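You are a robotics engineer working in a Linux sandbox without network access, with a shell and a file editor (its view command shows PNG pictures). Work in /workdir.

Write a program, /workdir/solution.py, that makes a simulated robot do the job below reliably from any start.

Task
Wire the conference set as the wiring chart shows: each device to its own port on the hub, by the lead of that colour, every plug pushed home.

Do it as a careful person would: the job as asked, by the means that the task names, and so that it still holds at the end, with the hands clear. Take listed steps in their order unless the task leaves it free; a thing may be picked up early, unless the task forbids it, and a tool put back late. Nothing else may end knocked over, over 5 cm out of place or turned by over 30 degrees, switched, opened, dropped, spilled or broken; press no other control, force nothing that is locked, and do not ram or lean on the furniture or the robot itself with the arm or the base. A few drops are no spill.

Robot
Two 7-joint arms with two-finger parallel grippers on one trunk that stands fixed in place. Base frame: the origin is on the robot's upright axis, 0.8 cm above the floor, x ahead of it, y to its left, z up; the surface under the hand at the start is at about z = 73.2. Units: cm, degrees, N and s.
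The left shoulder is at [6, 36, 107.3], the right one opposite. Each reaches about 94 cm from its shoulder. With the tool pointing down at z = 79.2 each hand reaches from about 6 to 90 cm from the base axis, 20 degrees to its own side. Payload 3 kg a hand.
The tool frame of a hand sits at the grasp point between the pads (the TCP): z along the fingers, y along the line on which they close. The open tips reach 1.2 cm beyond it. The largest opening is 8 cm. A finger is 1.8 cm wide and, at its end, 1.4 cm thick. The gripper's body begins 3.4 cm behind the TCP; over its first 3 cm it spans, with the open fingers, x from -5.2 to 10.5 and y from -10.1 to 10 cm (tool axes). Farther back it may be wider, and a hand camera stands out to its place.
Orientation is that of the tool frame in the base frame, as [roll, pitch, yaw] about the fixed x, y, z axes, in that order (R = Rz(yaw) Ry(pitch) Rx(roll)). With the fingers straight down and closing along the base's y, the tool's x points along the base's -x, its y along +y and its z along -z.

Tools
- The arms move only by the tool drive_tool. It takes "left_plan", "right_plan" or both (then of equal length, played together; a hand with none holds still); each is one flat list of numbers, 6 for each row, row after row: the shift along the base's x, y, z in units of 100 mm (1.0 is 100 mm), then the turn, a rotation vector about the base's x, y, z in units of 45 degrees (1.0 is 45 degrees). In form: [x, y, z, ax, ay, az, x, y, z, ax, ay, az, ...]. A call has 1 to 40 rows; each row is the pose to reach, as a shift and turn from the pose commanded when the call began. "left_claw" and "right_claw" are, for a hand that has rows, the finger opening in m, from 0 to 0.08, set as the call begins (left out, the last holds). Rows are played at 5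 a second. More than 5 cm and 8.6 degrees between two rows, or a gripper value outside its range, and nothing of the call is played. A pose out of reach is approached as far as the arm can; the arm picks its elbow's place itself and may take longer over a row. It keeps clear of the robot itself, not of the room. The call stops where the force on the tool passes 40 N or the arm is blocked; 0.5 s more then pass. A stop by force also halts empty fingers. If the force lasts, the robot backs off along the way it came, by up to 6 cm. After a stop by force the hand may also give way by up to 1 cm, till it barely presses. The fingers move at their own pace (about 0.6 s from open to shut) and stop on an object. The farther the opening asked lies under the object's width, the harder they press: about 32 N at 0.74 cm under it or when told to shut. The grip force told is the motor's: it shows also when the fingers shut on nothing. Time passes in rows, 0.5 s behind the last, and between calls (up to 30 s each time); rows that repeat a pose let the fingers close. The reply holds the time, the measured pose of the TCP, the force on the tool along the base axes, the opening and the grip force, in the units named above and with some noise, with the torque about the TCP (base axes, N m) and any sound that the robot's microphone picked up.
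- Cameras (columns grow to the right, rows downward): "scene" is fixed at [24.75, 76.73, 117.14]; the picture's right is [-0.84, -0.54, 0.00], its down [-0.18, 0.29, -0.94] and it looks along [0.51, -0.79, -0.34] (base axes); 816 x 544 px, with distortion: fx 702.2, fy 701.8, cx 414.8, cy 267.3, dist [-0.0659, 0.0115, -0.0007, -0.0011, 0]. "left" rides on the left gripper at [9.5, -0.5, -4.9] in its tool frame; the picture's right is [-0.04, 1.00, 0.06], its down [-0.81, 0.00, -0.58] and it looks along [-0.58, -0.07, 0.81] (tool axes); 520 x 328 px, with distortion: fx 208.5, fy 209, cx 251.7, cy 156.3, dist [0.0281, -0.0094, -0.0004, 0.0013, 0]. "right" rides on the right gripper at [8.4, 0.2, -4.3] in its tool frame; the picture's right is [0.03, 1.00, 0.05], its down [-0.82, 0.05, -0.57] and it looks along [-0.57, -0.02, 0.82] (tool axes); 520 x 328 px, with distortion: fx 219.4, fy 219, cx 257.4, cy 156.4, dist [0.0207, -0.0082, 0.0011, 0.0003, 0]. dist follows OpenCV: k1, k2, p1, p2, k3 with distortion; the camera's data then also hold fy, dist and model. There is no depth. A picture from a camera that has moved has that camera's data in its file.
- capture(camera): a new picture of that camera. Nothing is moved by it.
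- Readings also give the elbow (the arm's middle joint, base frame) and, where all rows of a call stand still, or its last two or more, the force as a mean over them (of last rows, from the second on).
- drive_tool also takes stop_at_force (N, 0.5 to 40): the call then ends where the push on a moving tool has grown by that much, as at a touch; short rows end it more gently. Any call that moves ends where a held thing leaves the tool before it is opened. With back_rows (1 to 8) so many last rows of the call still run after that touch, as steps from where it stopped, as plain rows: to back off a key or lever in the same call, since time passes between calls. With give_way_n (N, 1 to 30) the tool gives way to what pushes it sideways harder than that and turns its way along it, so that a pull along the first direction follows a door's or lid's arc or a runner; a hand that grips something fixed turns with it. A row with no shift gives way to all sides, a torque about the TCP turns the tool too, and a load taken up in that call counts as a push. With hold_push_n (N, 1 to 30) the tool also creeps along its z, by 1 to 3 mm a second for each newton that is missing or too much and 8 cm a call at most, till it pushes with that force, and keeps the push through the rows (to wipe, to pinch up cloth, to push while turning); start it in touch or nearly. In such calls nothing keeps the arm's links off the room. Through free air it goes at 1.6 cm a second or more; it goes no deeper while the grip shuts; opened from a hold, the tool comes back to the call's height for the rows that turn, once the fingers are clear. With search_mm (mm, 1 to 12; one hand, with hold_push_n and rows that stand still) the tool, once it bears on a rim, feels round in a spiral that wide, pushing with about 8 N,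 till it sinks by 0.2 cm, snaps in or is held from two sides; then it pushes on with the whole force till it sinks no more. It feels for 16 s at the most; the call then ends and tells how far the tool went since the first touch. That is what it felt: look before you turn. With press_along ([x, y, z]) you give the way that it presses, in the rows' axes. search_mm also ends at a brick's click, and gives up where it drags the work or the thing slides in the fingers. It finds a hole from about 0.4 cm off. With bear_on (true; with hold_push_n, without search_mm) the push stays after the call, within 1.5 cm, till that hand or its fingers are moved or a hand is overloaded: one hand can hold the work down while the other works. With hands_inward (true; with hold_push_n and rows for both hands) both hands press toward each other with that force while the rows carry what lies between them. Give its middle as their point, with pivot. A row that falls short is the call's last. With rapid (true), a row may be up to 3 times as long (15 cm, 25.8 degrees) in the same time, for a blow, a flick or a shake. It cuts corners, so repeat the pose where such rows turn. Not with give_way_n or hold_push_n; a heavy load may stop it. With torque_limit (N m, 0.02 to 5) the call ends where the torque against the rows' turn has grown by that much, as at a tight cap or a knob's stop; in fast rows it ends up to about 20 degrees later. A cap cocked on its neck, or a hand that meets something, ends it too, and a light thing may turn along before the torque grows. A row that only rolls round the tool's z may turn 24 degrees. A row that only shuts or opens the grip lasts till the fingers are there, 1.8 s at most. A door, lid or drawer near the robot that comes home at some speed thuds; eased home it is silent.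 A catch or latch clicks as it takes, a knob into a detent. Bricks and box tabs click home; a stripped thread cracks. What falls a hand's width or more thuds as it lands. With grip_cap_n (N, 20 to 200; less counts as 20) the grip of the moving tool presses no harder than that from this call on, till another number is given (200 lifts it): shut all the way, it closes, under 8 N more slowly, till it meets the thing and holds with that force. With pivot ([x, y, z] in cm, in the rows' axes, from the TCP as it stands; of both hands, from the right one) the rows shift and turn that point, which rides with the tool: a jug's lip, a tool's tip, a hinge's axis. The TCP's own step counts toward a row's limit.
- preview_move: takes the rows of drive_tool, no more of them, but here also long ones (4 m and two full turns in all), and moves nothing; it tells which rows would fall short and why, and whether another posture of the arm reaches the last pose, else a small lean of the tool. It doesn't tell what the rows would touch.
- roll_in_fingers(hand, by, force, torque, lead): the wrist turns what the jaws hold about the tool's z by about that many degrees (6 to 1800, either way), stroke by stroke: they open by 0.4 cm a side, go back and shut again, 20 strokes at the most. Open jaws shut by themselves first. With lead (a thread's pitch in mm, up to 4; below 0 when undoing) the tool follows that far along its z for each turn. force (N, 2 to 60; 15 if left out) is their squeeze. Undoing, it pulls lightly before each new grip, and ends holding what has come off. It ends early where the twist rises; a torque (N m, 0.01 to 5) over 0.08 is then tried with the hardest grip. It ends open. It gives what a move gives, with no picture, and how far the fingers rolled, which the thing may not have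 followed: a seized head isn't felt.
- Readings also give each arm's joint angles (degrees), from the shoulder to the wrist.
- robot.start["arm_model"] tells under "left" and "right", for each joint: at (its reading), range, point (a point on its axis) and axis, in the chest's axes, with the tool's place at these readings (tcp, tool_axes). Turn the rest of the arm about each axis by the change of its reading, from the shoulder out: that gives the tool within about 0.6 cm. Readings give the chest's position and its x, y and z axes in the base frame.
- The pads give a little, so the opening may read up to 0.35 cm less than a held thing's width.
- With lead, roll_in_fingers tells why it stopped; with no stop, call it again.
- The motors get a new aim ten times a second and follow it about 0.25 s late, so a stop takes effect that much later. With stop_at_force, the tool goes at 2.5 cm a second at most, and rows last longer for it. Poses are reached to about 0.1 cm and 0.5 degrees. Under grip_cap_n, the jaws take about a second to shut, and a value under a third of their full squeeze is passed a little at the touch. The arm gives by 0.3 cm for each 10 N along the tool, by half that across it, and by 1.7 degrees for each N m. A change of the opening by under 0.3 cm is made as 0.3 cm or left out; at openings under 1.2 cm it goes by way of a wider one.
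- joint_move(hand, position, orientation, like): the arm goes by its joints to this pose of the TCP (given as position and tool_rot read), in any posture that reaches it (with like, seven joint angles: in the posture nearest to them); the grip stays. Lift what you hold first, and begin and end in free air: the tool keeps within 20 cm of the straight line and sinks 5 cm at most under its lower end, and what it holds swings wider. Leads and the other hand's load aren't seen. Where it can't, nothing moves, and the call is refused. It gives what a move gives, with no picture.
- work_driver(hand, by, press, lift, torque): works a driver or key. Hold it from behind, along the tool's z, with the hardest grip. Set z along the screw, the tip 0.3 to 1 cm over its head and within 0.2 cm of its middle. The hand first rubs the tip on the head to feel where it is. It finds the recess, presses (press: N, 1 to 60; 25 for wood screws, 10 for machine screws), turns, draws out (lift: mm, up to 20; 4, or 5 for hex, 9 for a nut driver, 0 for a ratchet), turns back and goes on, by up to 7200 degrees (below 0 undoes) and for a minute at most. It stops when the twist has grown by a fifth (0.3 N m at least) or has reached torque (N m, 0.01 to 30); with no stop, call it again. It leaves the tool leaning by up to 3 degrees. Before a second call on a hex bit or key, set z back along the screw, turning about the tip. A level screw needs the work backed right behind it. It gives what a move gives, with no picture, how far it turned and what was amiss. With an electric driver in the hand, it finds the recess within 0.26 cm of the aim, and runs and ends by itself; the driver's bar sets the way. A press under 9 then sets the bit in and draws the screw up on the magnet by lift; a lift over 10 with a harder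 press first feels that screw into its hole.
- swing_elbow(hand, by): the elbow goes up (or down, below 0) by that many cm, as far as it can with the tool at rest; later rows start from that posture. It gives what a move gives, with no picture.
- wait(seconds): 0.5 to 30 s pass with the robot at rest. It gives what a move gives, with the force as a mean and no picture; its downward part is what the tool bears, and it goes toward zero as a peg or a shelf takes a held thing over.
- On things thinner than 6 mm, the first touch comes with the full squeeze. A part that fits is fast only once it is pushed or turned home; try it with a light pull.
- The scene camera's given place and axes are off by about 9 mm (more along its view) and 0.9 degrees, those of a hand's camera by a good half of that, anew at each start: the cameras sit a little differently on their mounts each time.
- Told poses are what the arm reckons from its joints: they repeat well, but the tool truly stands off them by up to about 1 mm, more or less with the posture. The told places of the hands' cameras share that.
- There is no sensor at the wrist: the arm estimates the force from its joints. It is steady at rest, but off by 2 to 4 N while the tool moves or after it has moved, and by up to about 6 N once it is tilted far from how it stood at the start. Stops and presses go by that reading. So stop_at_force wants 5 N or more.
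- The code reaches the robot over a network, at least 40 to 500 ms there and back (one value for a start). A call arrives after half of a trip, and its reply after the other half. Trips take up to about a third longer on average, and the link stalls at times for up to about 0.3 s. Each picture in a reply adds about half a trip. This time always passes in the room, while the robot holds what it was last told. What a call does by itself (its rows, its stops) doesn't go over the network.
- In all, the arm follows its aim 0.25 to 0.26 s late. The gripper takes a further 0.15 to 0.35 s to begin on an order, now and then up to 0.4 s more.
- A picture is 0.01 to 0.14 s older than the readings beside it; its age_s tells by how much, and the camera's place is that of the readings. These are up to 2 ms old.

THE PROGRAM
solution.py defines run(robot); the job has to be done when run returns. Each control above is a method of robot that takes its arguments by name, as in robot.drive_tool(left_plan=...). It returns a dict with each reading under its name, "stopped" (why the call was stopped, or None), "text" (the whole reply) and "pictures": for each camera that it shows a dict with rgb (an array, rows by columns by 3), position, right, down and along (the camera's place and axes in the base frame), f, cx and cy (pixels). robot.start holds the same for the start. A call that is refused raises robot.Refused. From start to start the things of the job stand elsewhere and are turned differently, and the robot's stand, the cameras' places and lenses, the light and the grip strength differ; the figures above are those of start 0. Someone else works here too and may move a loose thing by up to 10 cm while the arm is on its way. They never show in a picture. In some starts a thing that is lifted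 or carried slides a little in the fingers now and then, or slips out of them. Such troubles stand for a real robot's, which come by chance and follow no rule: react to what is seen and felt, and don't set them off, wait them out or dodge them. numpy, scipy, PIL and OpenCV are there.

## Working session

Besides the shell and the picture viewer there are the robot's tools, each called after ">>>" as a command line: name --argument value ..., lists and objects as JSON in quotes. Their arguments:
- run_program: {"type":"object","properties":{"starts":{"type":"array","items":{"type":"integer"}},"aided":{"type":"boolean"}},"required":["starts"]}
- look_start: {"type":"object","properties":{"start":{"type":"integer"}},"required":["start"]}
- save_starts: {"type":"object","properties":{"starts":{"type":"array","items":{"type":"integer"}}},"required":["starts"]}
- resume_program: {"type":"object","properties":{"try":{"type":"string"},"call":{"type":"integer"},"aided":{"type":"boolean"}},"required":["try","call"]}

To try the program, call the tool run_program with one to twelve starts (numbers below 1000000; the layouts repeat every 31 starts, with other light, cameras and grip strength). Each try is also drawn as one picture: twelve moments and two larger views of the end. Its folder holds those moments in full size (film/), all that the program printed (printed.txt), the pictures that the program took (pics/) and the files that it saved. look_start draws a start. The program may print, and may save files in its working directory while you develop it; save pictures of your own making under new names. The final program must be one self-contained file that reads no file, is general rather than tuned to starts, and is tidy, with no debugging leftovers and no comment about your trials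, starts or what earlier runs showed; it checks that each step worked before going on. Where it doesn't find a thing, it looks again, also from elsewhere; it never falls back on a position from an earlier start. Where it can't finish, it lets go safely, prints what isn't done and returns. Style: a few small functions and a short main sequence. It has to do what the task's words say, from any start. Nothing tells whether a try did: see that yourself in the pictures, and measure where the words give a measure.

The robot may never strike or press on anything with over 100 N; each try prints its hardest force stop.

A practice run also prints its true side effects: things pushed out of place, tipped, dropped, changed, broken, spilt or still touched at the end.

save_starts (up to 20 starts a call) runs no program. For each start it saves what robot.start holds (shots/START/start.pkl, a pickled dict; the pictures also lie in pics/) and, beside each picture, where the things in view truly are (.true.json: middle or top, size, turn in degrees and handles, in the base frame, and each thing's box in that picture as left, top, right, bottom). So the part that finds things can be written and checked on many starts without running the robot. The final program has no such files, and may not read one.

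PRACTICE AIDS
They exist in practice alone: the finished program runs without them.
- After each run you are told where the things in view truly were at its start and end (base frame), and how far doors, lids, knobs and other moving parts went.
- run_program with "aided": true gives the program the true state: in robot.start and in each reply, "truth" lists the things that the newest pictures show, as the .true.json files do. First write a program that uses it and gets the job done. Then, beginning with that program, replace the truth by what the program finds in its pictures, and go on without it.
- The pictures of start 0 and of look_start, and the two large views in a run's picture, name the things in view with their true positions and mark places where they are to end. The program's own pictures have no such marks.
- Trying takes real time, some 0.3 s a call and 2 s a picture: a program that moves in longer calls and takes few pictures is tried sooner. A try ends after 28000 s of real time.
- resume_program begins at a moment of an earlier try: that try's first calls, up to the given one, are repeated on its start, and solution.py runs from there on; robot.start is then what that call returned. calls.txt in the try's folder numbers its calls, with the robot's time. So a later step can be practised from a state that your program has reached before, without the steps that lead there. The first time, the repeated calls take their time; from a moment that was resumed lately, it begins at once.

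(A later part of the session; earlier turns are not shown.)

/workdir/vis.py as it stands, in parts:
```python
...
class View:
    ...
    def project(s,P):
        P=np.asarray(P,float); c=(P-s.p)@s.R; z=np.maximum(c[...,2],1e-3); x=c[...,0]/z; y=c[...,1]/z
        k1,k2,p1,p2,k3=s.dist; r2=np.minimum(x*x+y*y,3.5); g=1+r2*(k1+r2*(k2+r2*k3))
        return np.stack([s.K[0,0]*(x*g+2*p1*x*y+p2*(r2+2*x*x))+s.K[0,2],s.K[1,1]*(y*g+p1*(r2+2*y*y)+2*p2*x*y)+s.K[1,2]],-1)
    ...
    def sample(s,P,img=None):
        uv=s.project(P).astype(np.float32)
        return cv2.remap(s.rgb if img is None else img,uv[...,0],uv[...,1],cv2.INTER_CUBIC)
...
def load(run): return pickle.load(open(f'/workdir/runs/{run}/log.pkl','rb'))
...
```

View /workdir/tmp/a.png

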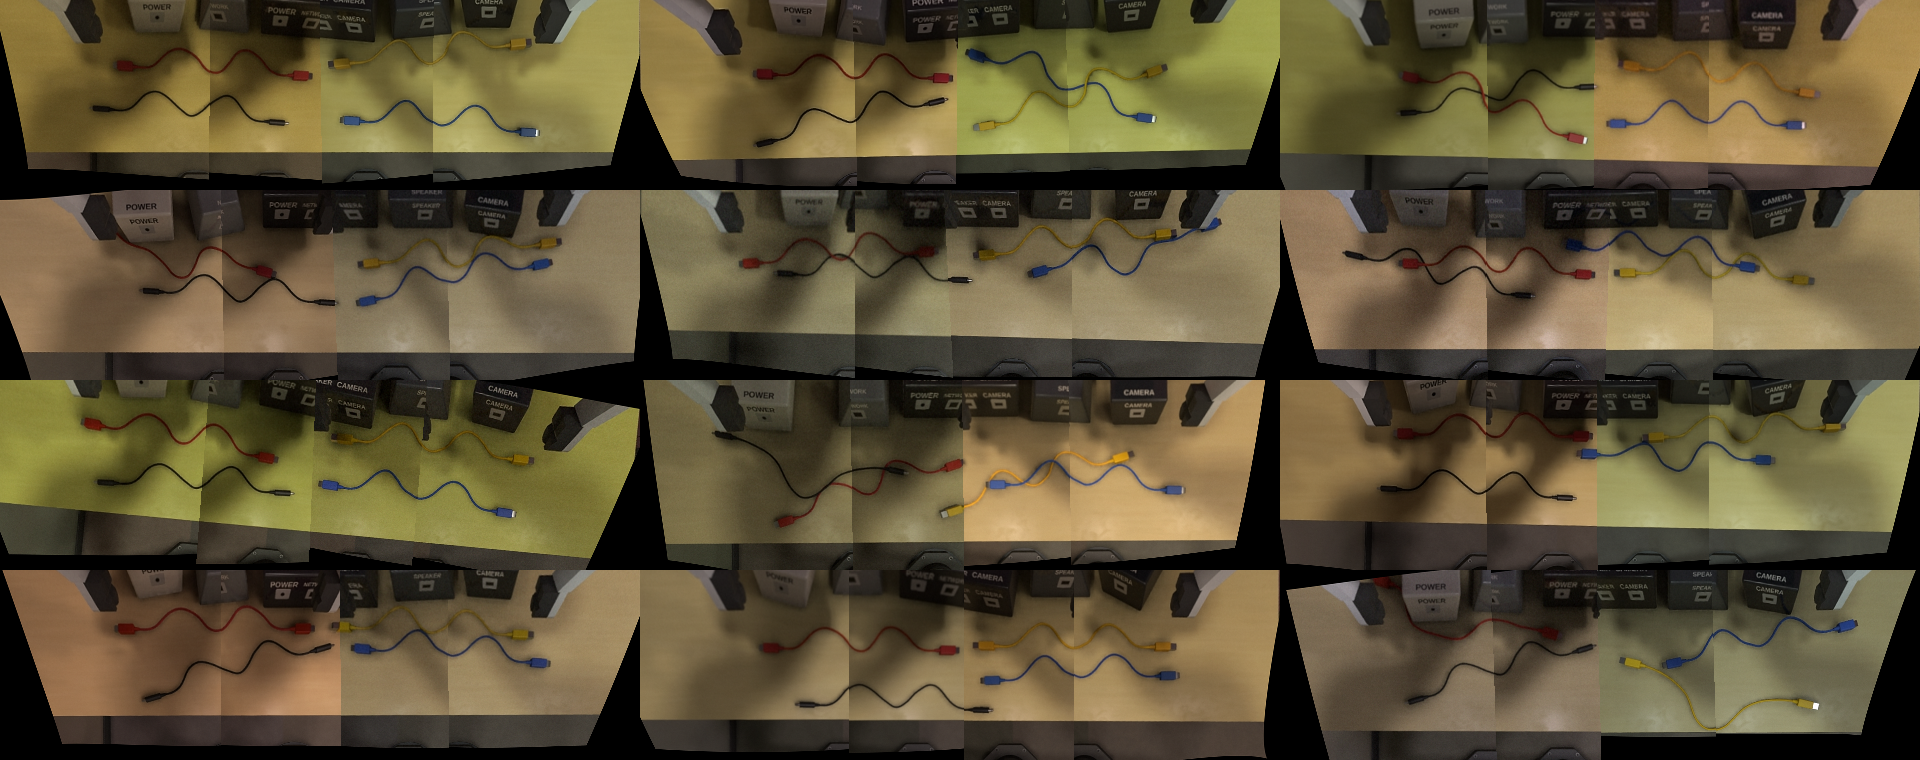

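View /workdir/tmp/b.png

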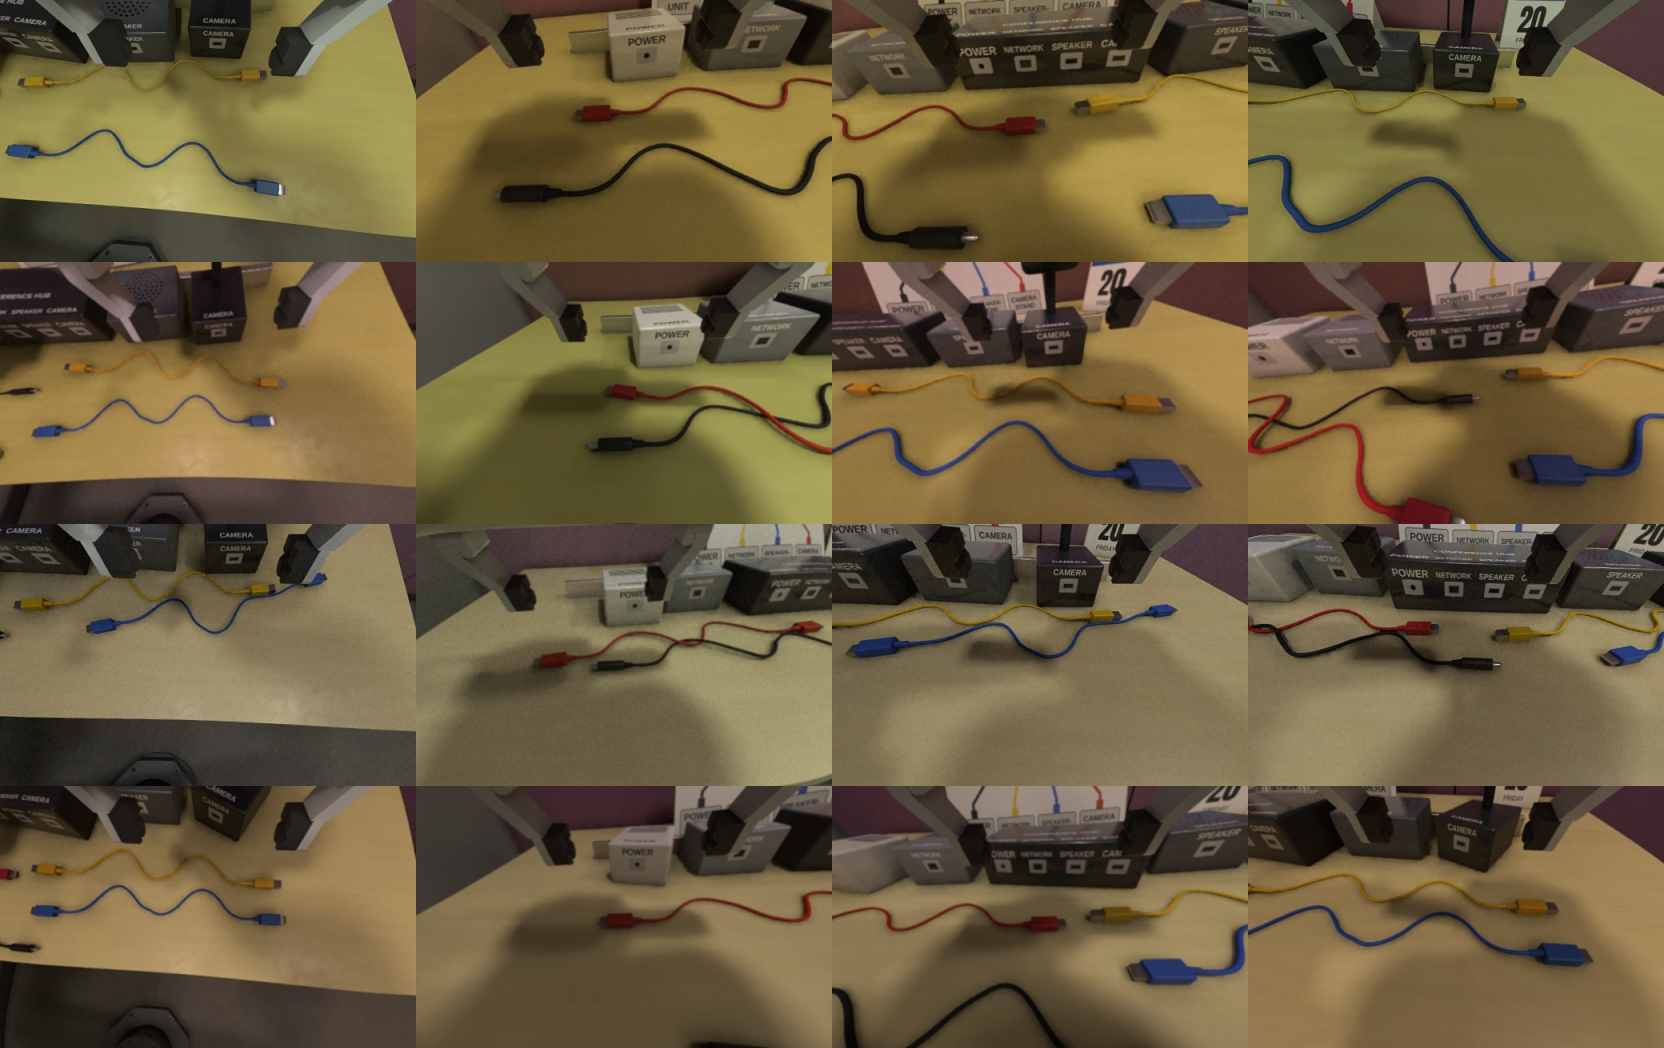

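```bash
cd /workdir; cat > t5.py <<'E'
from vis import *
S=[1,2,3,5,7,11,14,17,20,21,22,29]; FIX=pickle.load(open('tmp/fix.pkl','rb'))
np.set_printoptions(precision=2)
def f(c): c=np.log(np.array(c)+4.); return np.stack([c[...,0]-c[...,1],c[...,2]-c[...,1],c[...,1]],-1)
for s in S:
    L=load(f'007_start{s}'); BOX,PL=L[-1][2]
    for h in ('left','right'):
        D={};T=[];N=[]
        for t,c,r in L:
            if c!=h: continue
            v=View(r['pictures'][h],FIX[s][h]); im=cv2.GaussianBlur(v.rgb.astype(np.float32),(0,0),.8)
            for p in PL:
                C=np.array(p['centre']); uv=v.project(C)
                if not(30<uv[0]<490 and 20<uv[1]<200) or np.linalg.norm(C-v.p)>45: continue
                a=np.linspace(0,6.28,80); ring=f(v.sample((C+np.c_[3*np.cos(a),3*np.sin(a),0*a-.5])[None],im)[0]); bg=np.median(ring,0)
                T.append(bg); N.append(1.48*np.median(abs(ring-bg),0)); D.setdefault(p['name'][:3],[]).append(f(v.sample(C[None,None],im)[0,0])-bg)
        print(s,h[0],'T',np.median(T,0)[:2],'n',np.median(N,0)[:2],*['%s%s'%(k,np.median(D[k],0)) for k in sorted(D)])
E
python3 t5.py | tr -s ' '
```

```text
1 l T [nan nan] n [nan nan] bla[-0.04 0.48 -1.1 ] blu[nan nan nan] red[ 1.03 0.43 -1.26] yel[ 0.09 -0.4 0.16]
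1 r T [nan nan] n [nan nan] bla[-0.05 0.5 -1.44] blu[nan nan nan] yel[ 0.14 -0.66 -0.09]
2 l T [nan nan] n [nan nan] bla[nan nan nan] blu[nan nan nan] red[ 1.26 0.69 -1.5 ] yel[ 0.19 -0.51 -0.23]
2 r T [nan nan] n [nan nan] bla[ 0. 0.55 -1.35] blu[nan nan nan] yel[ 0.19 -0.88 -0.19]
3 l T [nan nan] n [nan nan] bla[nan nan nan] blu[-0.24 0.94 -0.52] red[nan nan nan]
3 r T [nan nan] n [nan nan] bla[ 0. 0.52 -1.23] blu[nan nan nan] red[ 1.12 0.75 -1.2 ] yel[ 0.2 -0.55 -0.06]
5 l T [ 0.22 -0.31] n [0.01 0.01] bla[-0.09 0.25 -1.15] blu[-0.51 0.85 -0.73] red[ 1.15 0.36 -1.31] yel[ 0.14 -0.76 0.07]
5 r T [ 0.12 -0.27] n [0.01 0.02] bla[-0.04 0.25 -1.53] blu[-0.59 0.87 -0.77] yel[ 0.16 -1.01 -0.1 ]
7 l T [nan nan] n [nan nan] bla[-0.06 0.22 -1.36] blu[-0.39 0.91 -0.74] red[ 0.91 -0. -1.13] yel[nan nan nan]
7 r T [ 0.11 -0.31] n [0.01 0.02] bla[-0.06 0.19 -1.4 ] blu[-0.53 0.95 -0.78] red[ 1.19 -0.01 -1.51] yel[ 0.13 -1.4 -0.1 ]
11 l T [ 0.19 -0.27] n [0.02 0.02] bla[-0.16 0.29 -1.18] blu[-0.56 0.88 -0.66] red[ 1.1 0.23 -1.39] yel[ 0.08 -1.29 -0.15]
11 r T [ 0.13 -0.37] n [0.01 0.02] bla[-0.13 0.34 -1.59] blu[-0.59 1.01 -0.77] red[ 1.13 0.25 -1.45] yel[ 0.07 -1.01 -0.17]
14 l T [ 0.03 -0.78] n [0.01 0.03] bla[ 0.02 0.59 -1.06] blu[-0.32 1.26 -0.58] red[ 1.24 0.18 -1.26]
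14 r T [nan nan] n [nan nan] bla[ 0.04 0.59 -1.42] blu[nan nan nan] red[ 1.31 -0.19 -1.3 ] yel[ 0.18 -1.41 0.1 ]
17 l T [nan nan] n [nan nan] bla[-0.06 0.22 -1.04] blu[-0.41 0.85 -0.41] red[ 1.09 0.04 -1.12] yel[nan nan nan]
17 r T [nan nan] n [nan nan] bla[-0.08 0.26 -1.2 ] blu[nan nan nan] red[nan nan nan] yel[ 0.13 -1.48 0.1 ]
20 l T [nan nan] n [nan nan] bla[-0.07 0.35 -1.22] blu[-0.47 0.92 -0.55] red[nan nan nan] yel[ 0.15 -0.91 -0.08]
20 r T [nan nan] n [nan nan] bla[-0.05 0.38 -1.28] blu[nan nan nan] red[ 1.1 0.4 -1.01] yel[nan nan nan]
21 l T [nan nan] n [nan nan] bla[nan nan nan] blu[nan nan nan] red[ 1.07 -0.03 -1.18] yel[ 0.05 -1.47 0.08]
21 r T [ 0.15 -0.33] n [0.01 0.01] bla[-0.09 0.23 -1.25] blu[-0.49 0.99 -0.82] red[ 1.08 -0.24 -1.21] yel[ 0.04 -1.39 0.03]
22 l T [ 0.15 -0.36] n [0.01 0.01] bla[-0.03 0.3 -1.31] blu[-0.37 0.91 -0.76] red[ 1.13 0.25 -1.38] yel[ 0.16 -1.01 -0.24]
22 r T [nan nan] n [nan nan] bla[nan nan nan] blu[-0.63 0.97 -0.85] red[ 1.41 0.65 -1.61] yel[ nan -1.06 -0.15]
29 l T [nan nan] n [nan nan] bla[nan nan nan] blu[-0.48 0.95 -0.66] red[ 0.92 0.03 -0.85] yel[ 0.1 -0.97 0.13]
29 r T [nan nan] n [nan nan] bla[-0.06 0.26 -0.98] blu[nan nan nan] red[ 1.21 0.02 -1.15] yel[nan nan nan]/workdir/t5.py:4: RuntimeWarning: invalid value encountered in log
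  def f(c): c=np.log(np.array(c)+4.); return np.stack([c[...,0]-c[...,1],c[...,2]-c[...,1],c[...,1]],-1)
```

```bash
mkdir -p /workdir/src; cd /workdir; cat > src/a_geometry.py <<'E'
"""Wire the conference set: each device to its port on the hub, by the lead of that colour.

Units are cm, degrees and N. A pose is a 4 x 4 matrix in the base frame, with x ahead and z up:
  hand  at the TCP, x pointing away from its camera, the fingers along -z
  plug  in the middle of its body, x toward its metal tip
  box   at the foot of its front face, x into the box
  desk  on the table's front edge, x toward the boxes
"""
import itertools
from collections import namedtuple

import cv2
import numpy as np
from numpy.linalg import inv, norm
from scipy.optimize import least_squares
from scipy.spatial.transform import Rotation

# ---------------------------------------------------------------- the set

Lead = namedtuple("Lead", "label left_box right_box width height tip hole")
LEADS = {  # the wiring chart, and the size of each lead's plugs and sockets
    "black": Lead("POWER", "power", "hub", 1.2, 1.2, 1.0, (0.64, 0.64)),
    "yellow": Lead("NETWORK", "network", "hub", 1.5, 1.3, 1.3, (1.3, 0.9)),
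    "blue": Lead("SPEAKER", "hub", "speaker", 1.7, 1.1, 0.9, (1.3, 0.55)),
    "red": Lead("CAMERA", "hub", "camera", 1.7, 1.1, 0.9, (1.3, 0.55)),
}
Box = namedtuple("Box", "width height shade ports")
BOXES = {  # shade: brightness of the case against a socket's plate; ports: offset to the left
    "hub": Box(23, 6.6, 0.3, {"black": 8.1, "yellow": 2.7, "blue": -2.7, "red": -8.1}),
    "network": Box(10, 6.2, 0.7, {"yellow": 0}),
    "power": Box(9, 6.2, 1.15, {"black": 0}),
    "speaker": Box(12, 6.0, 0.45, {"blue": 0}),
    "camera": Box(9, 6.0, 0.3, {"red": 0}),
}
BOX_DEPTH = 11.0
PORT_HEIGHT = 3.36
PLATE = (2.55, 1.95)
BODY = 3.0  # length of a plug's body
SPAN = 35.0  # between the plugs of a lead that is being dragged

SIDES = {"left": 1, "right": -1}
UP = np.array([0.0, 0.0, 1.0])


class Setback(Exception):
    """A step did not work as planned."""


# ---------------------------------------------------------------- geometry

def pose(point, yaw=0.0, pitch=0.0, roll=0.0):
    """A positive pitch raises the x axis."""
    matrix = np.eye(4)
    matrix[:3, :3] = Rotation.from_euler("ZYX", [yaw, -pitch, roll], degrees=True).as_matrix()
    matrix[:3, 3] = point
    return matrix


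def shift(x=0.0, y=0.0, z=0.0):
    matrix = np.eye(4)
    matrix[:3, 3] = x, y, z
    return matrix


def origin(frame):
    return frame[:3, 3]


def place(frame, points):
    return np.asarray(points) @ frame[:3, :3].T + frame[:3, 3]


def bearing(vector):
    return np.degrees(np.arctan2(vector[1], vector[0]))


def heading(frame):
    return bearing(frame[:3, 0])


def lattice(xs, ys, zs):
    """All points with these coordinates; axes of a single value are dropped."""
    return np.stack(np.meshgrid(xs, ys, zs, indexing="ij"), -1).astype(float).squeeze()


def corners(xs, ys, zs):
    return lattice(xs, ys, zs).reshape(-1, 3)


def steps(low, high, step):
    return np.arange(low, high + step / 2, step)


def disc(radius):
    return cv2.getStructuringElement(cv2.MORPH_ELLIPSE, (2 * round(radius) + 1,) * 2)


E
cat > src/b_camera.py <<'E'
# ---------------------------------------------------------------- cameras

def told_pose(picture):
    matrix = shift(*picture["position"])
    axes = np.column_stack([picture["right"], picture["down"], picture["along"]])
    matrix[:3, :3] = Rotation.from_matrix(axes).as_matrix()
    return matrix


class View:
    """An undistorted picture of a hand camera; `seen` marks what the fingers leave free."""

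    def __init__(self, picture, hand, mount, gap):
        self.picture, self.hand, self.gap = picture, hand, gap
        self.camera = hand @ mount
        self.lens = np.array([[picture["f"], 0, picture["cx"]],
                              [0, picture.get("fy", picture["f"]), picture["cy"]], [0, 0, 1]])
        self.projection = self.lens @ inv(self.camera)[:3]
        rgb = np.asarray(picture["rgb"], np.uint8)
        maps = cv2.initUndistortRectifyMap(self.lens, np.array(picture.get("dist", [0.0] * 5)), None,
                                           self.lens, rgb.shape[1::-1], cv2.CV_32FC1)
        self.rgb = cv2.remap(rgb, *maps, cv2.INTER_CUBIC, borderMode=cv2.BORDER_REPLICATE).astype(np.float32)
        self.grey = self.rgb.mean(2)
        self.seen = cv2.remap(np.ones_like(self.grey), *maps, cv2.INTER_NEAREST)
        for side in (1, -1):
            for part in (corners((-1, 1), (-0.05, 1.5), (-1.05, 0.7)),
                         np.r_[corners((-1, 1), (0.7, 1.5), 0.4), corners((-1.2, 1.2), (0.9, 3), (2.2, 4))]):
                self.cover(self.seen, place(hand, (part + (0, gap / 2, 0)) * (1, side, 1)))
        self.cover(self.seen, place(hand, corners((-2, 2), (-10, 10), (3.3, 6))))

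    def project(self, points):
        image = place(self.projection, points)
        return (image[..., :2] / np.maximum(image[..., 2:], 0.5)).astype(np.float32)

    def sample(self, image, points):
        return cv2.remap(image, self.project(points), None, cv2.INTER_LINEAR)

    def cover(self, mask, points):
        """Clear the mask where the convex body with these corners shows."""
        cv2.fillConvexPoly(mask, cv2.convexHull(self.project(points).round().astype(np.int32)), 0)


def matched_rays(views):
    """Features seen in two views each: both views' numbers and both rays in camera axes."""
    sift, found, pairs = cv2.SIFT_create(contrastThreshold=0.02, enable_precise_upscale=True), [], []
    for view in views:
        mask = cv2.erode(view.seen, disc(5)).astype(np.uint8)
        points, looks = sift.detectAndCompute(view.grey.astype(np.uint8), mask)
        rays = np.array([(*point.pt, 1) for point in points]).reshape(-1, 3) @ inv(view.lens).T
        found.append((rays / norm(rays, axis=1, keepdims=True), looks))
    for i, j in itertools.combinations([k for k in range(len(views)) if len(found[k][0]) > 1], 2):
        for best, second in cv2.BFMatcher().knnMatch(found[i][1], found[j][1], 2):
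            if best.distance < 0.75 * second.distance:
                pairs.append((i, j, found[i][0][best.queryIdx], found[j][0][best.trainIdx]))
    if len(pairs) < 50:
        raise Setback("too little is in view to calibrate a camera")
    return map(np.array, zip(*pairs))


def steepest_rise(positions, profile):
    slope = np.gradient(profile)
    near = abs(positions - positions[slope.argmax()]) < 0.12
    return np.average(positions, weights=near * np.maximum(slope - 0.4 * slope.max(), 1e-9))


def pad_corners(views):
    """The pads' outer lower corners in the hand frame, and the pixels at which they show."""
    view, still = views[0], np.median([view.grey for view in views], axis=0)
    span, points, pixels = steps(-0.35, 0.35, 0.01), [], []
    for side in (1, -1):
        corner = np.array([-0.9, side * (view.gap / 2 + 0.92), -0.94])
        across = lattice(0, side * span, steps(0.4, 1.0, 0.05))
        down = lattice(0, side * steps(-0.65, -0.25, 0.05), -span)
        out = steepest_rise(span, view.sample(still, place(view.hand, corner + across)).mean(1))
        low = steepest_rise(span, view.sample(still, place(view.hand, corner + down)).mean(0))
        points.append(corner)
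        pixels.append(view.project(place(view.hand, corner + (0, side * out, -low))))
    return np.array(points), np.array(pixels)


def fit_mount(views):
    """The camera's true pose on its hand, from features of the room and from the finger pads."""
    first, second, rays_a, rays_b = matched_rays(views)
    hands = np.array([view.hand for view in views])
    told = inv(views[0].hand) @ views[0].camera

    def mount(x):
        return told @ pose(x[:3], *x[3:])

    def ray_misses(x):
        cameras = hands @ mount(x)
        a = np.einsum("nij,nj->ni", cameras[first, :3, :3], rays_a)
        b = np.einsum("nij,nj->ni", cameras[second, :3, :3], rays_b)
        base = cameras[second, :3, 3] - cameras[first, :3, 3]
        scale = np.hypot(norm(np.cross(base, a), axis=1), norm(np.cross(base, b), axis=1))
        return views[0].lens[0, 0] * (np.cross(base, a) * b).sum(1) / (scale + 1e-9)

    def pad_misses(x):
        image = place(views[0].lens @ inv(mount(x))[:3], pads)
        miss = image[:, :2] / image[:, 2:] - pixels
        return np.r_[8 * miss.mean(0), 0.5 * (miss[0] - miss[1])]

    x = np.zeros(6)
    for gate in (10, 3, 1.5, 0.8):
        good = abs(ray_misses(x)) < gate
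        x = least_squares(lambda x: ray_misses(x)[good], x, loss="cauchy", f_scale=gate / 4).x
    pads, pixels = pad_corners([View(view.picture, view.hand, mount(x), view.gap) for view in views])
    weight = good / np.hypot(1, ray_misses(x) / 0.3)
    return mount(least_squares(lambda x: np.r_[weight * ray_misses(x), pad_misses(x)], x).x)


E
cat > src/c_ports.py <<'E'
# ---------------------------------------------------------------- finding boxes and their ports

def socket_layers(colour, y, z, blur):
    """How far plate and hole cover the points (y, z) round a socket's middle."""
    def rounded(size, radius):
        dy, dz = abs(y) - size[0] / 2 + radius, abs(z) - size[1] / 2 + radius
        outside = np.hypot(np.maximum(dy, 0), np.maximum(dz, 0)) + np.minimum(np.maximum(dy, dz), 0) - radius
        return 0.5 - 0.5 * np.tanh(outside / blur)
    return rounded(PLATE, 0.2), rounded(LEADS[colour].hole, 0.32 if colour == "black" else 0.02)


def label_layer(text, y, z):
    """How far the lettering covers the points (y, z) round a label's middle."""
    canvas = np.zeros((60, 200), np.uint8)
    cv2.putText(canvas, text, (15, 40), cv2.FONT_HERSHEY_SIMPLEX, 1, 255, 3)
    left, top, width, height = cv2.boundingRect(canvas)
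    columns = left + width * (0.5 - y / 4.42) - 0.5
    rows = top + height * (0.5 - z * len(text) / 4.4) - 0.5
    canvas = cv2.GaussianBlur(canvas.astype(np.float32) / 255, (0, 0), 2)
    return cv2.remap(canvas, columns.astype(np.float32), rows.astype(np.float32), cv2.INTER_LINEAR)


def face_pattern(name, y, z):
    box = BOXES[name]
    pattern = np.full(y.shape, box.shade)
    for colour, offset in box.ports.items():
        plate, hole = socket_layers(colour, y - offset, z - PORT_HEIGHT, 0.08)
        ink = 0.4 if box.shade > 1 else 1.15
        pattern += (1 - box.shade) * plate - 0.72 * hole
        pattern += (ink - box.shade) * label_layer(LEADS[colour].label, y - offset, z - 5.1)
    return pattern.astype(np.float32)


def fine_detail(image, seen):
    """The logarithm of the image without its shading; zero where it is not seen."""
    image = np.log(image + 6) * seen
    shading = cv2.blur(image, (15, 15)) / (cv2.blur(seen, (15, 15)) + 1e-4)
    return cv2.GaussianBlur((image - shading) * seen, (0, 0), 0.8)


def search_box(views, name, guess, ahead, aside, rise, turn):
    """Search round a guess for the box's lettered front: its pose and how well it matches."""
    cell, half = 0.125, max(BOXES[name].ports.values()) + 2.8
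    face = lattice(0, steps(-half, half, cell), steps(1.9, 5.7, cell))
    pattern = 100 * face_pattern(name, face[..., 1], face[..., 2])
    pattern = fine_detail(pattern, np.ones_like(pattern))
    strip = lattice(0, steps(aside[0] - half, aside[1] + half, cell), steps(1.9 - rise, 5.7 + rise, cell))
    best = guess, -1.0
    for x, yaw in itertools.product(steps(*ahead, 0.7), steps(-turn, turn, 4 if name == "hub" else 8)):
        frame = guess @ pose((x, np.mean(aside), 0), yaw) @ shift(y=-np.mean(aside))
        points, scores = place(frame, strip), []
        for view in views:
            seen = (view.sample(view.seen, points) > 0.99).astype(np.float32)
            detail = fine_detail(view.sample(view.grey, points), seen)
            energy = cv2.matchTemplate(detail ** 2 + 1e-3, np.ones_like(pattern), cv2.TM_CCORR)
            scores.append(cv2.matchTemplate(detail, pattern, cv2.TM_CCORR) / np.sqrt(energy) / norm(pattern))
        score = np.mean(scores, axis=0)
        if score.max() > best[1]:
            i, j = np.unravel_index(score.argmax(), score.shape)
            best = frame @ shift(0, aside[0] + i * cell, j * cell - rise), score.max()
    return best


def refine_box(views, name, guess, colours):
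    """Fit plates and holes of these open ports: the box's pose and how well they match."""
    patch = lattice(0, steps(-1.65, 1.65, 0.05), steps(-1.3, 1.3, 0.05))
    y, z = patch[..., 1], patch[..., 2]
    ports = {colour: patch + (0, BOXES[name].ports[colour], PORT_HEIGHT) for colour in colours}

    def sightings(frame, blur):
        for view, (colour, points) in itertools.product(views, ports.items()):
            seen = view.sample(cv2.erode(view.seen, disc(3)), place(frame, points)) > 0.99
            plate, hole = socket_layers(colour, y, z, blur)
            if seen.mean() > 0.6 and seen[hole > 0.5].mean() > 0.9:
                shading = np.linalg.qr(np.stack([y ** 0, y, z], -1)[seen])[0]
                model = np.linalg.qr(np.stack([y ** 0, y, z, plate, hole], -1)[seen])[0]
                yield view, points, seen, shading, model

    def unexplained(frame, view, points, seen, shading, model):
        grey = view.sample(view.grey, place(frame, points))[seen]
        return (grey - model @ (grey @ model)) / (np.std(grey - shading @ (grey @ shading)) + 0.1)

    def misfit(x):
        frame = guess @ pose(x[:3], 10 * x[3])
        return np.concatenate([unexplained(frame, *sighting) for sighting in found] + [x])

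    def slopes(x):
        return np.array([misfit(x + step) - misfit(x - step) for step in 0.02 * np.eye(4)]).T / 0.04

    x = np.zeros(4)
    for blur in (0.2, 0.08):
        found = list(sightings(guess @ pose(x[:3], 10 * x[3]), blur))
        if len({id(sighting[0]) for sighting in found}) < 2:
            return guess, 0.0
        x = least_squares(misfit, x, slopes, loss="soft_l1", f_scale=0.4, xtol=1e-3, max_nfev=25).x
    frame = guess @ pose(x[:3], 10 * x[3])
    return frame, np.median([1 - np.mean(unexplained(frame, *sighting) ** 2) for sighting in found])


E
cat > build.sh <<'E'
#!/bin/bash
cd /workdir; cat src/[a-m]_*.py > sol.py
if [ "$1" = final ]; then cp sol.py solution.py; else cat sol.py ${1:-src/z_dev.py} > solution.py; fi
E
chmod +x build.sh; touch src/z_dev.py; ./build.sh
cat > t6.py <<'E'
from sol import *
import pickle,time,sys
np.set_printoptions(precision=2,suppress=True,linewidth=200)
def load(run): return pickle.load(open(f'/workdir/runs/{run}/log.pkl','rb'))
def views(s,M=None):
    L=load(f'007_start{s}'); st=L[0][2]; V={}
    for h in SIDES:
        H=shift(*st[h+'_position']); H[:3,:3]=Rotation.from_euler('xyz',st[h+'_tool_rot'],degrees=True).as_matrix()@np.diag([-1,1,-1])
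        told=inv(H)@told_pose(st['pictures'][h])
        for t,c,r in L:
            if c==h: V.setdefault((t,h),[]).append(View(r['pictures'][h],told_pose(r['pictures'][h])@inv(told),M[h] if M else told,r['gap']))
    B={}
    for k,t in L[-1][2][0].items():
        for n in BOXES:
            if n in k: B[n]=pose((*t['centre'][:2],t['foot_top_z'][0]),t['yaw']+90)@shift(-5.5)
    return V,B,L[-1][2][1]
S=[1,2,3,5,7,11,14,17,20,21,22,29]
def err(T,G): D=inv(G)@T; return '%s %.1f'%(origin(D),heading(D))
if __name__=='__main__':
  MM={}
  for s in S:
    V,B,PL=views(s); M=MM[s]={h:fit_mount(V['cal',h]) for h in SIDES}; V,B,PL=views(s,M)
    t=time.time(); vs=[V['cal','left'][6],V['cal','right'][6],V['cal','left'][0],V['cal','right'][4]]
    T,sc=search_box(vs,'hub',shift(75,10,74),(-10,10),(-30,30),2,24); print(s,'hub',err(T,B['hub']),'%.2f %.0fs'%(sc,time.time()-t))
    for n,u,h in (('hub',0,'left' if ('face0','left') in V else 'right'),('power',34,'left'),('network',20,'left'),('speaker',-20,'right'),('camera',-34,'right')):
        vs=V['face%d'%u,h]
        T1,sc=search_box(vs,n,T@shift(y=u),(-9,9),(-7,7),.4,32) if u else (T,0)
        T2,q=refine_box(vs,n,T1,BOXES[n].ports)
        if n in B: print('    %-8s'%n,'%.2f'%sc,err(T2,B[n]),'%.2f'%q)
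  pickle.dump(MM,open('tmp/mounts.pkl','wb'))
E
time python3 t6.py | tr -s ' ' | paste - - - - - -
```

```text
1 hub [-0.08 10.98 0.17] 2.0 0.40 5s	 hub 0.00 [ 0.05 10.81 0.04] 0.2 0.81	 power 0.33 [10.62 9.87 0.55] -4.0 0.00	 network 0.29 [-8.56 6.11 -0.73] 7.7 0.24	 speaker 0.89 [ 1.07 18.14 0.27] -8.0 0.00	 camera 0.71 [-1.53 13.47 0.15] 5.0 0.00
2 hub [ 0.33 -0.1 -0.08] 0.0 0.51 6s	 hub 0.00 [0.02 0. 0.12] -0.0 0.95	 power 0.91 [ 0.15 -0. 0.04] -3.2 0.96	 network 0.96 [-0.2 -0.04 0.21] -1.3 0.97	 speaker 0.94 [ 0.17 -0. 0.01] 0.3 0.98	 camera 0.93 [0.12 0.02 0.03] -0.4 0.98
3 hub [-0. 0.1 0.1] 1.0 0.62 5s	 hub 0.00 [0.08 0.02 0.1 ] 0.1 0.96	 power 0.86 [ 0.04 -0.08 0.03] -2.4 0.92	 network 0.97 [-0.15 -0.06 0.14] 1.5 0.98	 speaker 0.94 [ 0.01 -0.08 0.11] -0.5 0.97	 camera 0.93 [-0.02 0.01 0.1 ] -0.2 0.97
5 hub [-0.01 -0.02 0.05] 0.0 0.62 5s	 hub 0.00 [-0.04 -0.04 0.04] -0.2 0.95	 power 0.87 [ 0.04 -0.04 -0. ] -1.1 0.96	 network 0.95 [0.03 0. 0.03] 0.7 0.98	 speaker 0.96 [-0.17 -0.04 0.13] -0.2 0.97	 camera 0.95 [-0.13 -0.08 0.12] -0.9 0.98
7 hub [ 0.49 0.01 -0.08] -0.0 0.48 5s	 hub 0.00 [ 0.11 -0.13 0.02] -1.1 0.96	 power 0.86 [ 0.02 0.01 -0.01] 1.5 0.93	 network 0.95 [-0.22 0. 0.14] 0.5 0.95	 speaker 0.93 [ 0.1 -0.19 0.04] -1.3 0.97	 camera 0.92 [-0.06 -0.14 0.05] -1.3 0.97
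11 hub [-0.19 0.12 -0.05] -2.0 0.49 4s	 hub 0.00 [-0.05 0.04 0.05] 0.3 0.97	 power 0.89 [0.06 0.07 0. ] -1.9 0.94	 network 0.96 [-0.04 0.04 0.06] -0.4 0.96	 speaker 0.96 [-0.08 0.04 0.03] 0.7 0.98	 camera 0.93 [-0.12 0.12 0.03] -0.0 0.98
14 hub [ 0.28 -0.27 -0.12] -1.0 0.36 5s	 hub 0.00 [ 0.01 -0.12 0.01] 0.6 0.96	 power 0.92 [-0.04 -0. 0.12] -1.7 0.96	 network 0.97 [-0.04 0.09 0.14] -1.4 0.98	 speaker 0.94 [-0.04 -0.05 0.02] -0.6 0.95	 camera 0.93 [ 0.25 -0.03 -0.08] 0.2 0.97
17 hub [-0.11 -0.11 0.15] -1.0 0.45 5s	 hub 0.00 [0.07 0. 0.02] -0.4 0.97	 power 0.78 [-0.25 -0.01 0.12] 3.0 0.00	 network 0.95 [-0.02 -0.11 0.01] -0.6 0.97	 speaker 0.94 [-0.02 -0.11 0.01] -0.3 0.98	 camera 0.94 [-0.04 -0.15 0.02] -0.5 0.98
20 hub [-0.16 -0.01 0.1 ] 2.0 0.52 5s	 hub 0.00 [-0.07 -0.01 -0.04] -0.1 0.97	 power 0.87 [ 0.01 -0.08 -0.02] -0.9 0.96	 network 0.97 [-0.08 -0.02 0.05] 0.0 0.98	 speaker 0.95 [-0.01 0.02 -0.06] 0.6 0.98	 camera 0.92 [-0.05 0.09 -0.04] -0.4 0.98
21 hub [ 0.11 -0.06 -0.05] -1.0 0.54 5s	 hub 0.00 [0.04 0.06 0.06] -0.0 0.97	 power 0.90 [ 0.17 -0.06 -0. ] -1.8 0.96	 network 0.97 [-0. 0. 0.08] 0.1 0.99	 speaker 0.94 [ 0.02 -0.07 0.03] 0.2 0.97	 camera 0.93 [ 0.03 -0.09 -0.01] -0.1 0.98
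22 hub [0.09 0.17 0.08] 0.0 0.53 5s	 hub 0.00 [0.03 0.09 0.08] 0.6 0.97	 power 0.85 [ 0.11 0.15 -0. ] -1.0 0.95	 network 0.94 [-0.06 0.08 0.09] 1.9 0.97	 speaker 0.93 [-0.07 0.02 -0.03] -0.5 0.98	 camera 0.94 [-0.04 0.04 -0.03] 0.5 0.98
29 hub [-0. 0.33 -0.03] 0.0 0.53 5s	 hub 0.00 [ 0.1 -0.02 -0.01] -0.3 0.97	 power 0.89 [ 0.17 -0.13 -0.07] -0.7 0.92	 network 0.95 [ 0.1 0.02 -0.03] -0.3 0.97	 speaker 0.96 [ 0.16 0.21 -0.03] 0.2 0.98	 camera 0.93 [ 0.1 0.2 -0.02] -0.3 0.98
real	1m41.882s
user	1m45.016s
sys	0m2.487s
```

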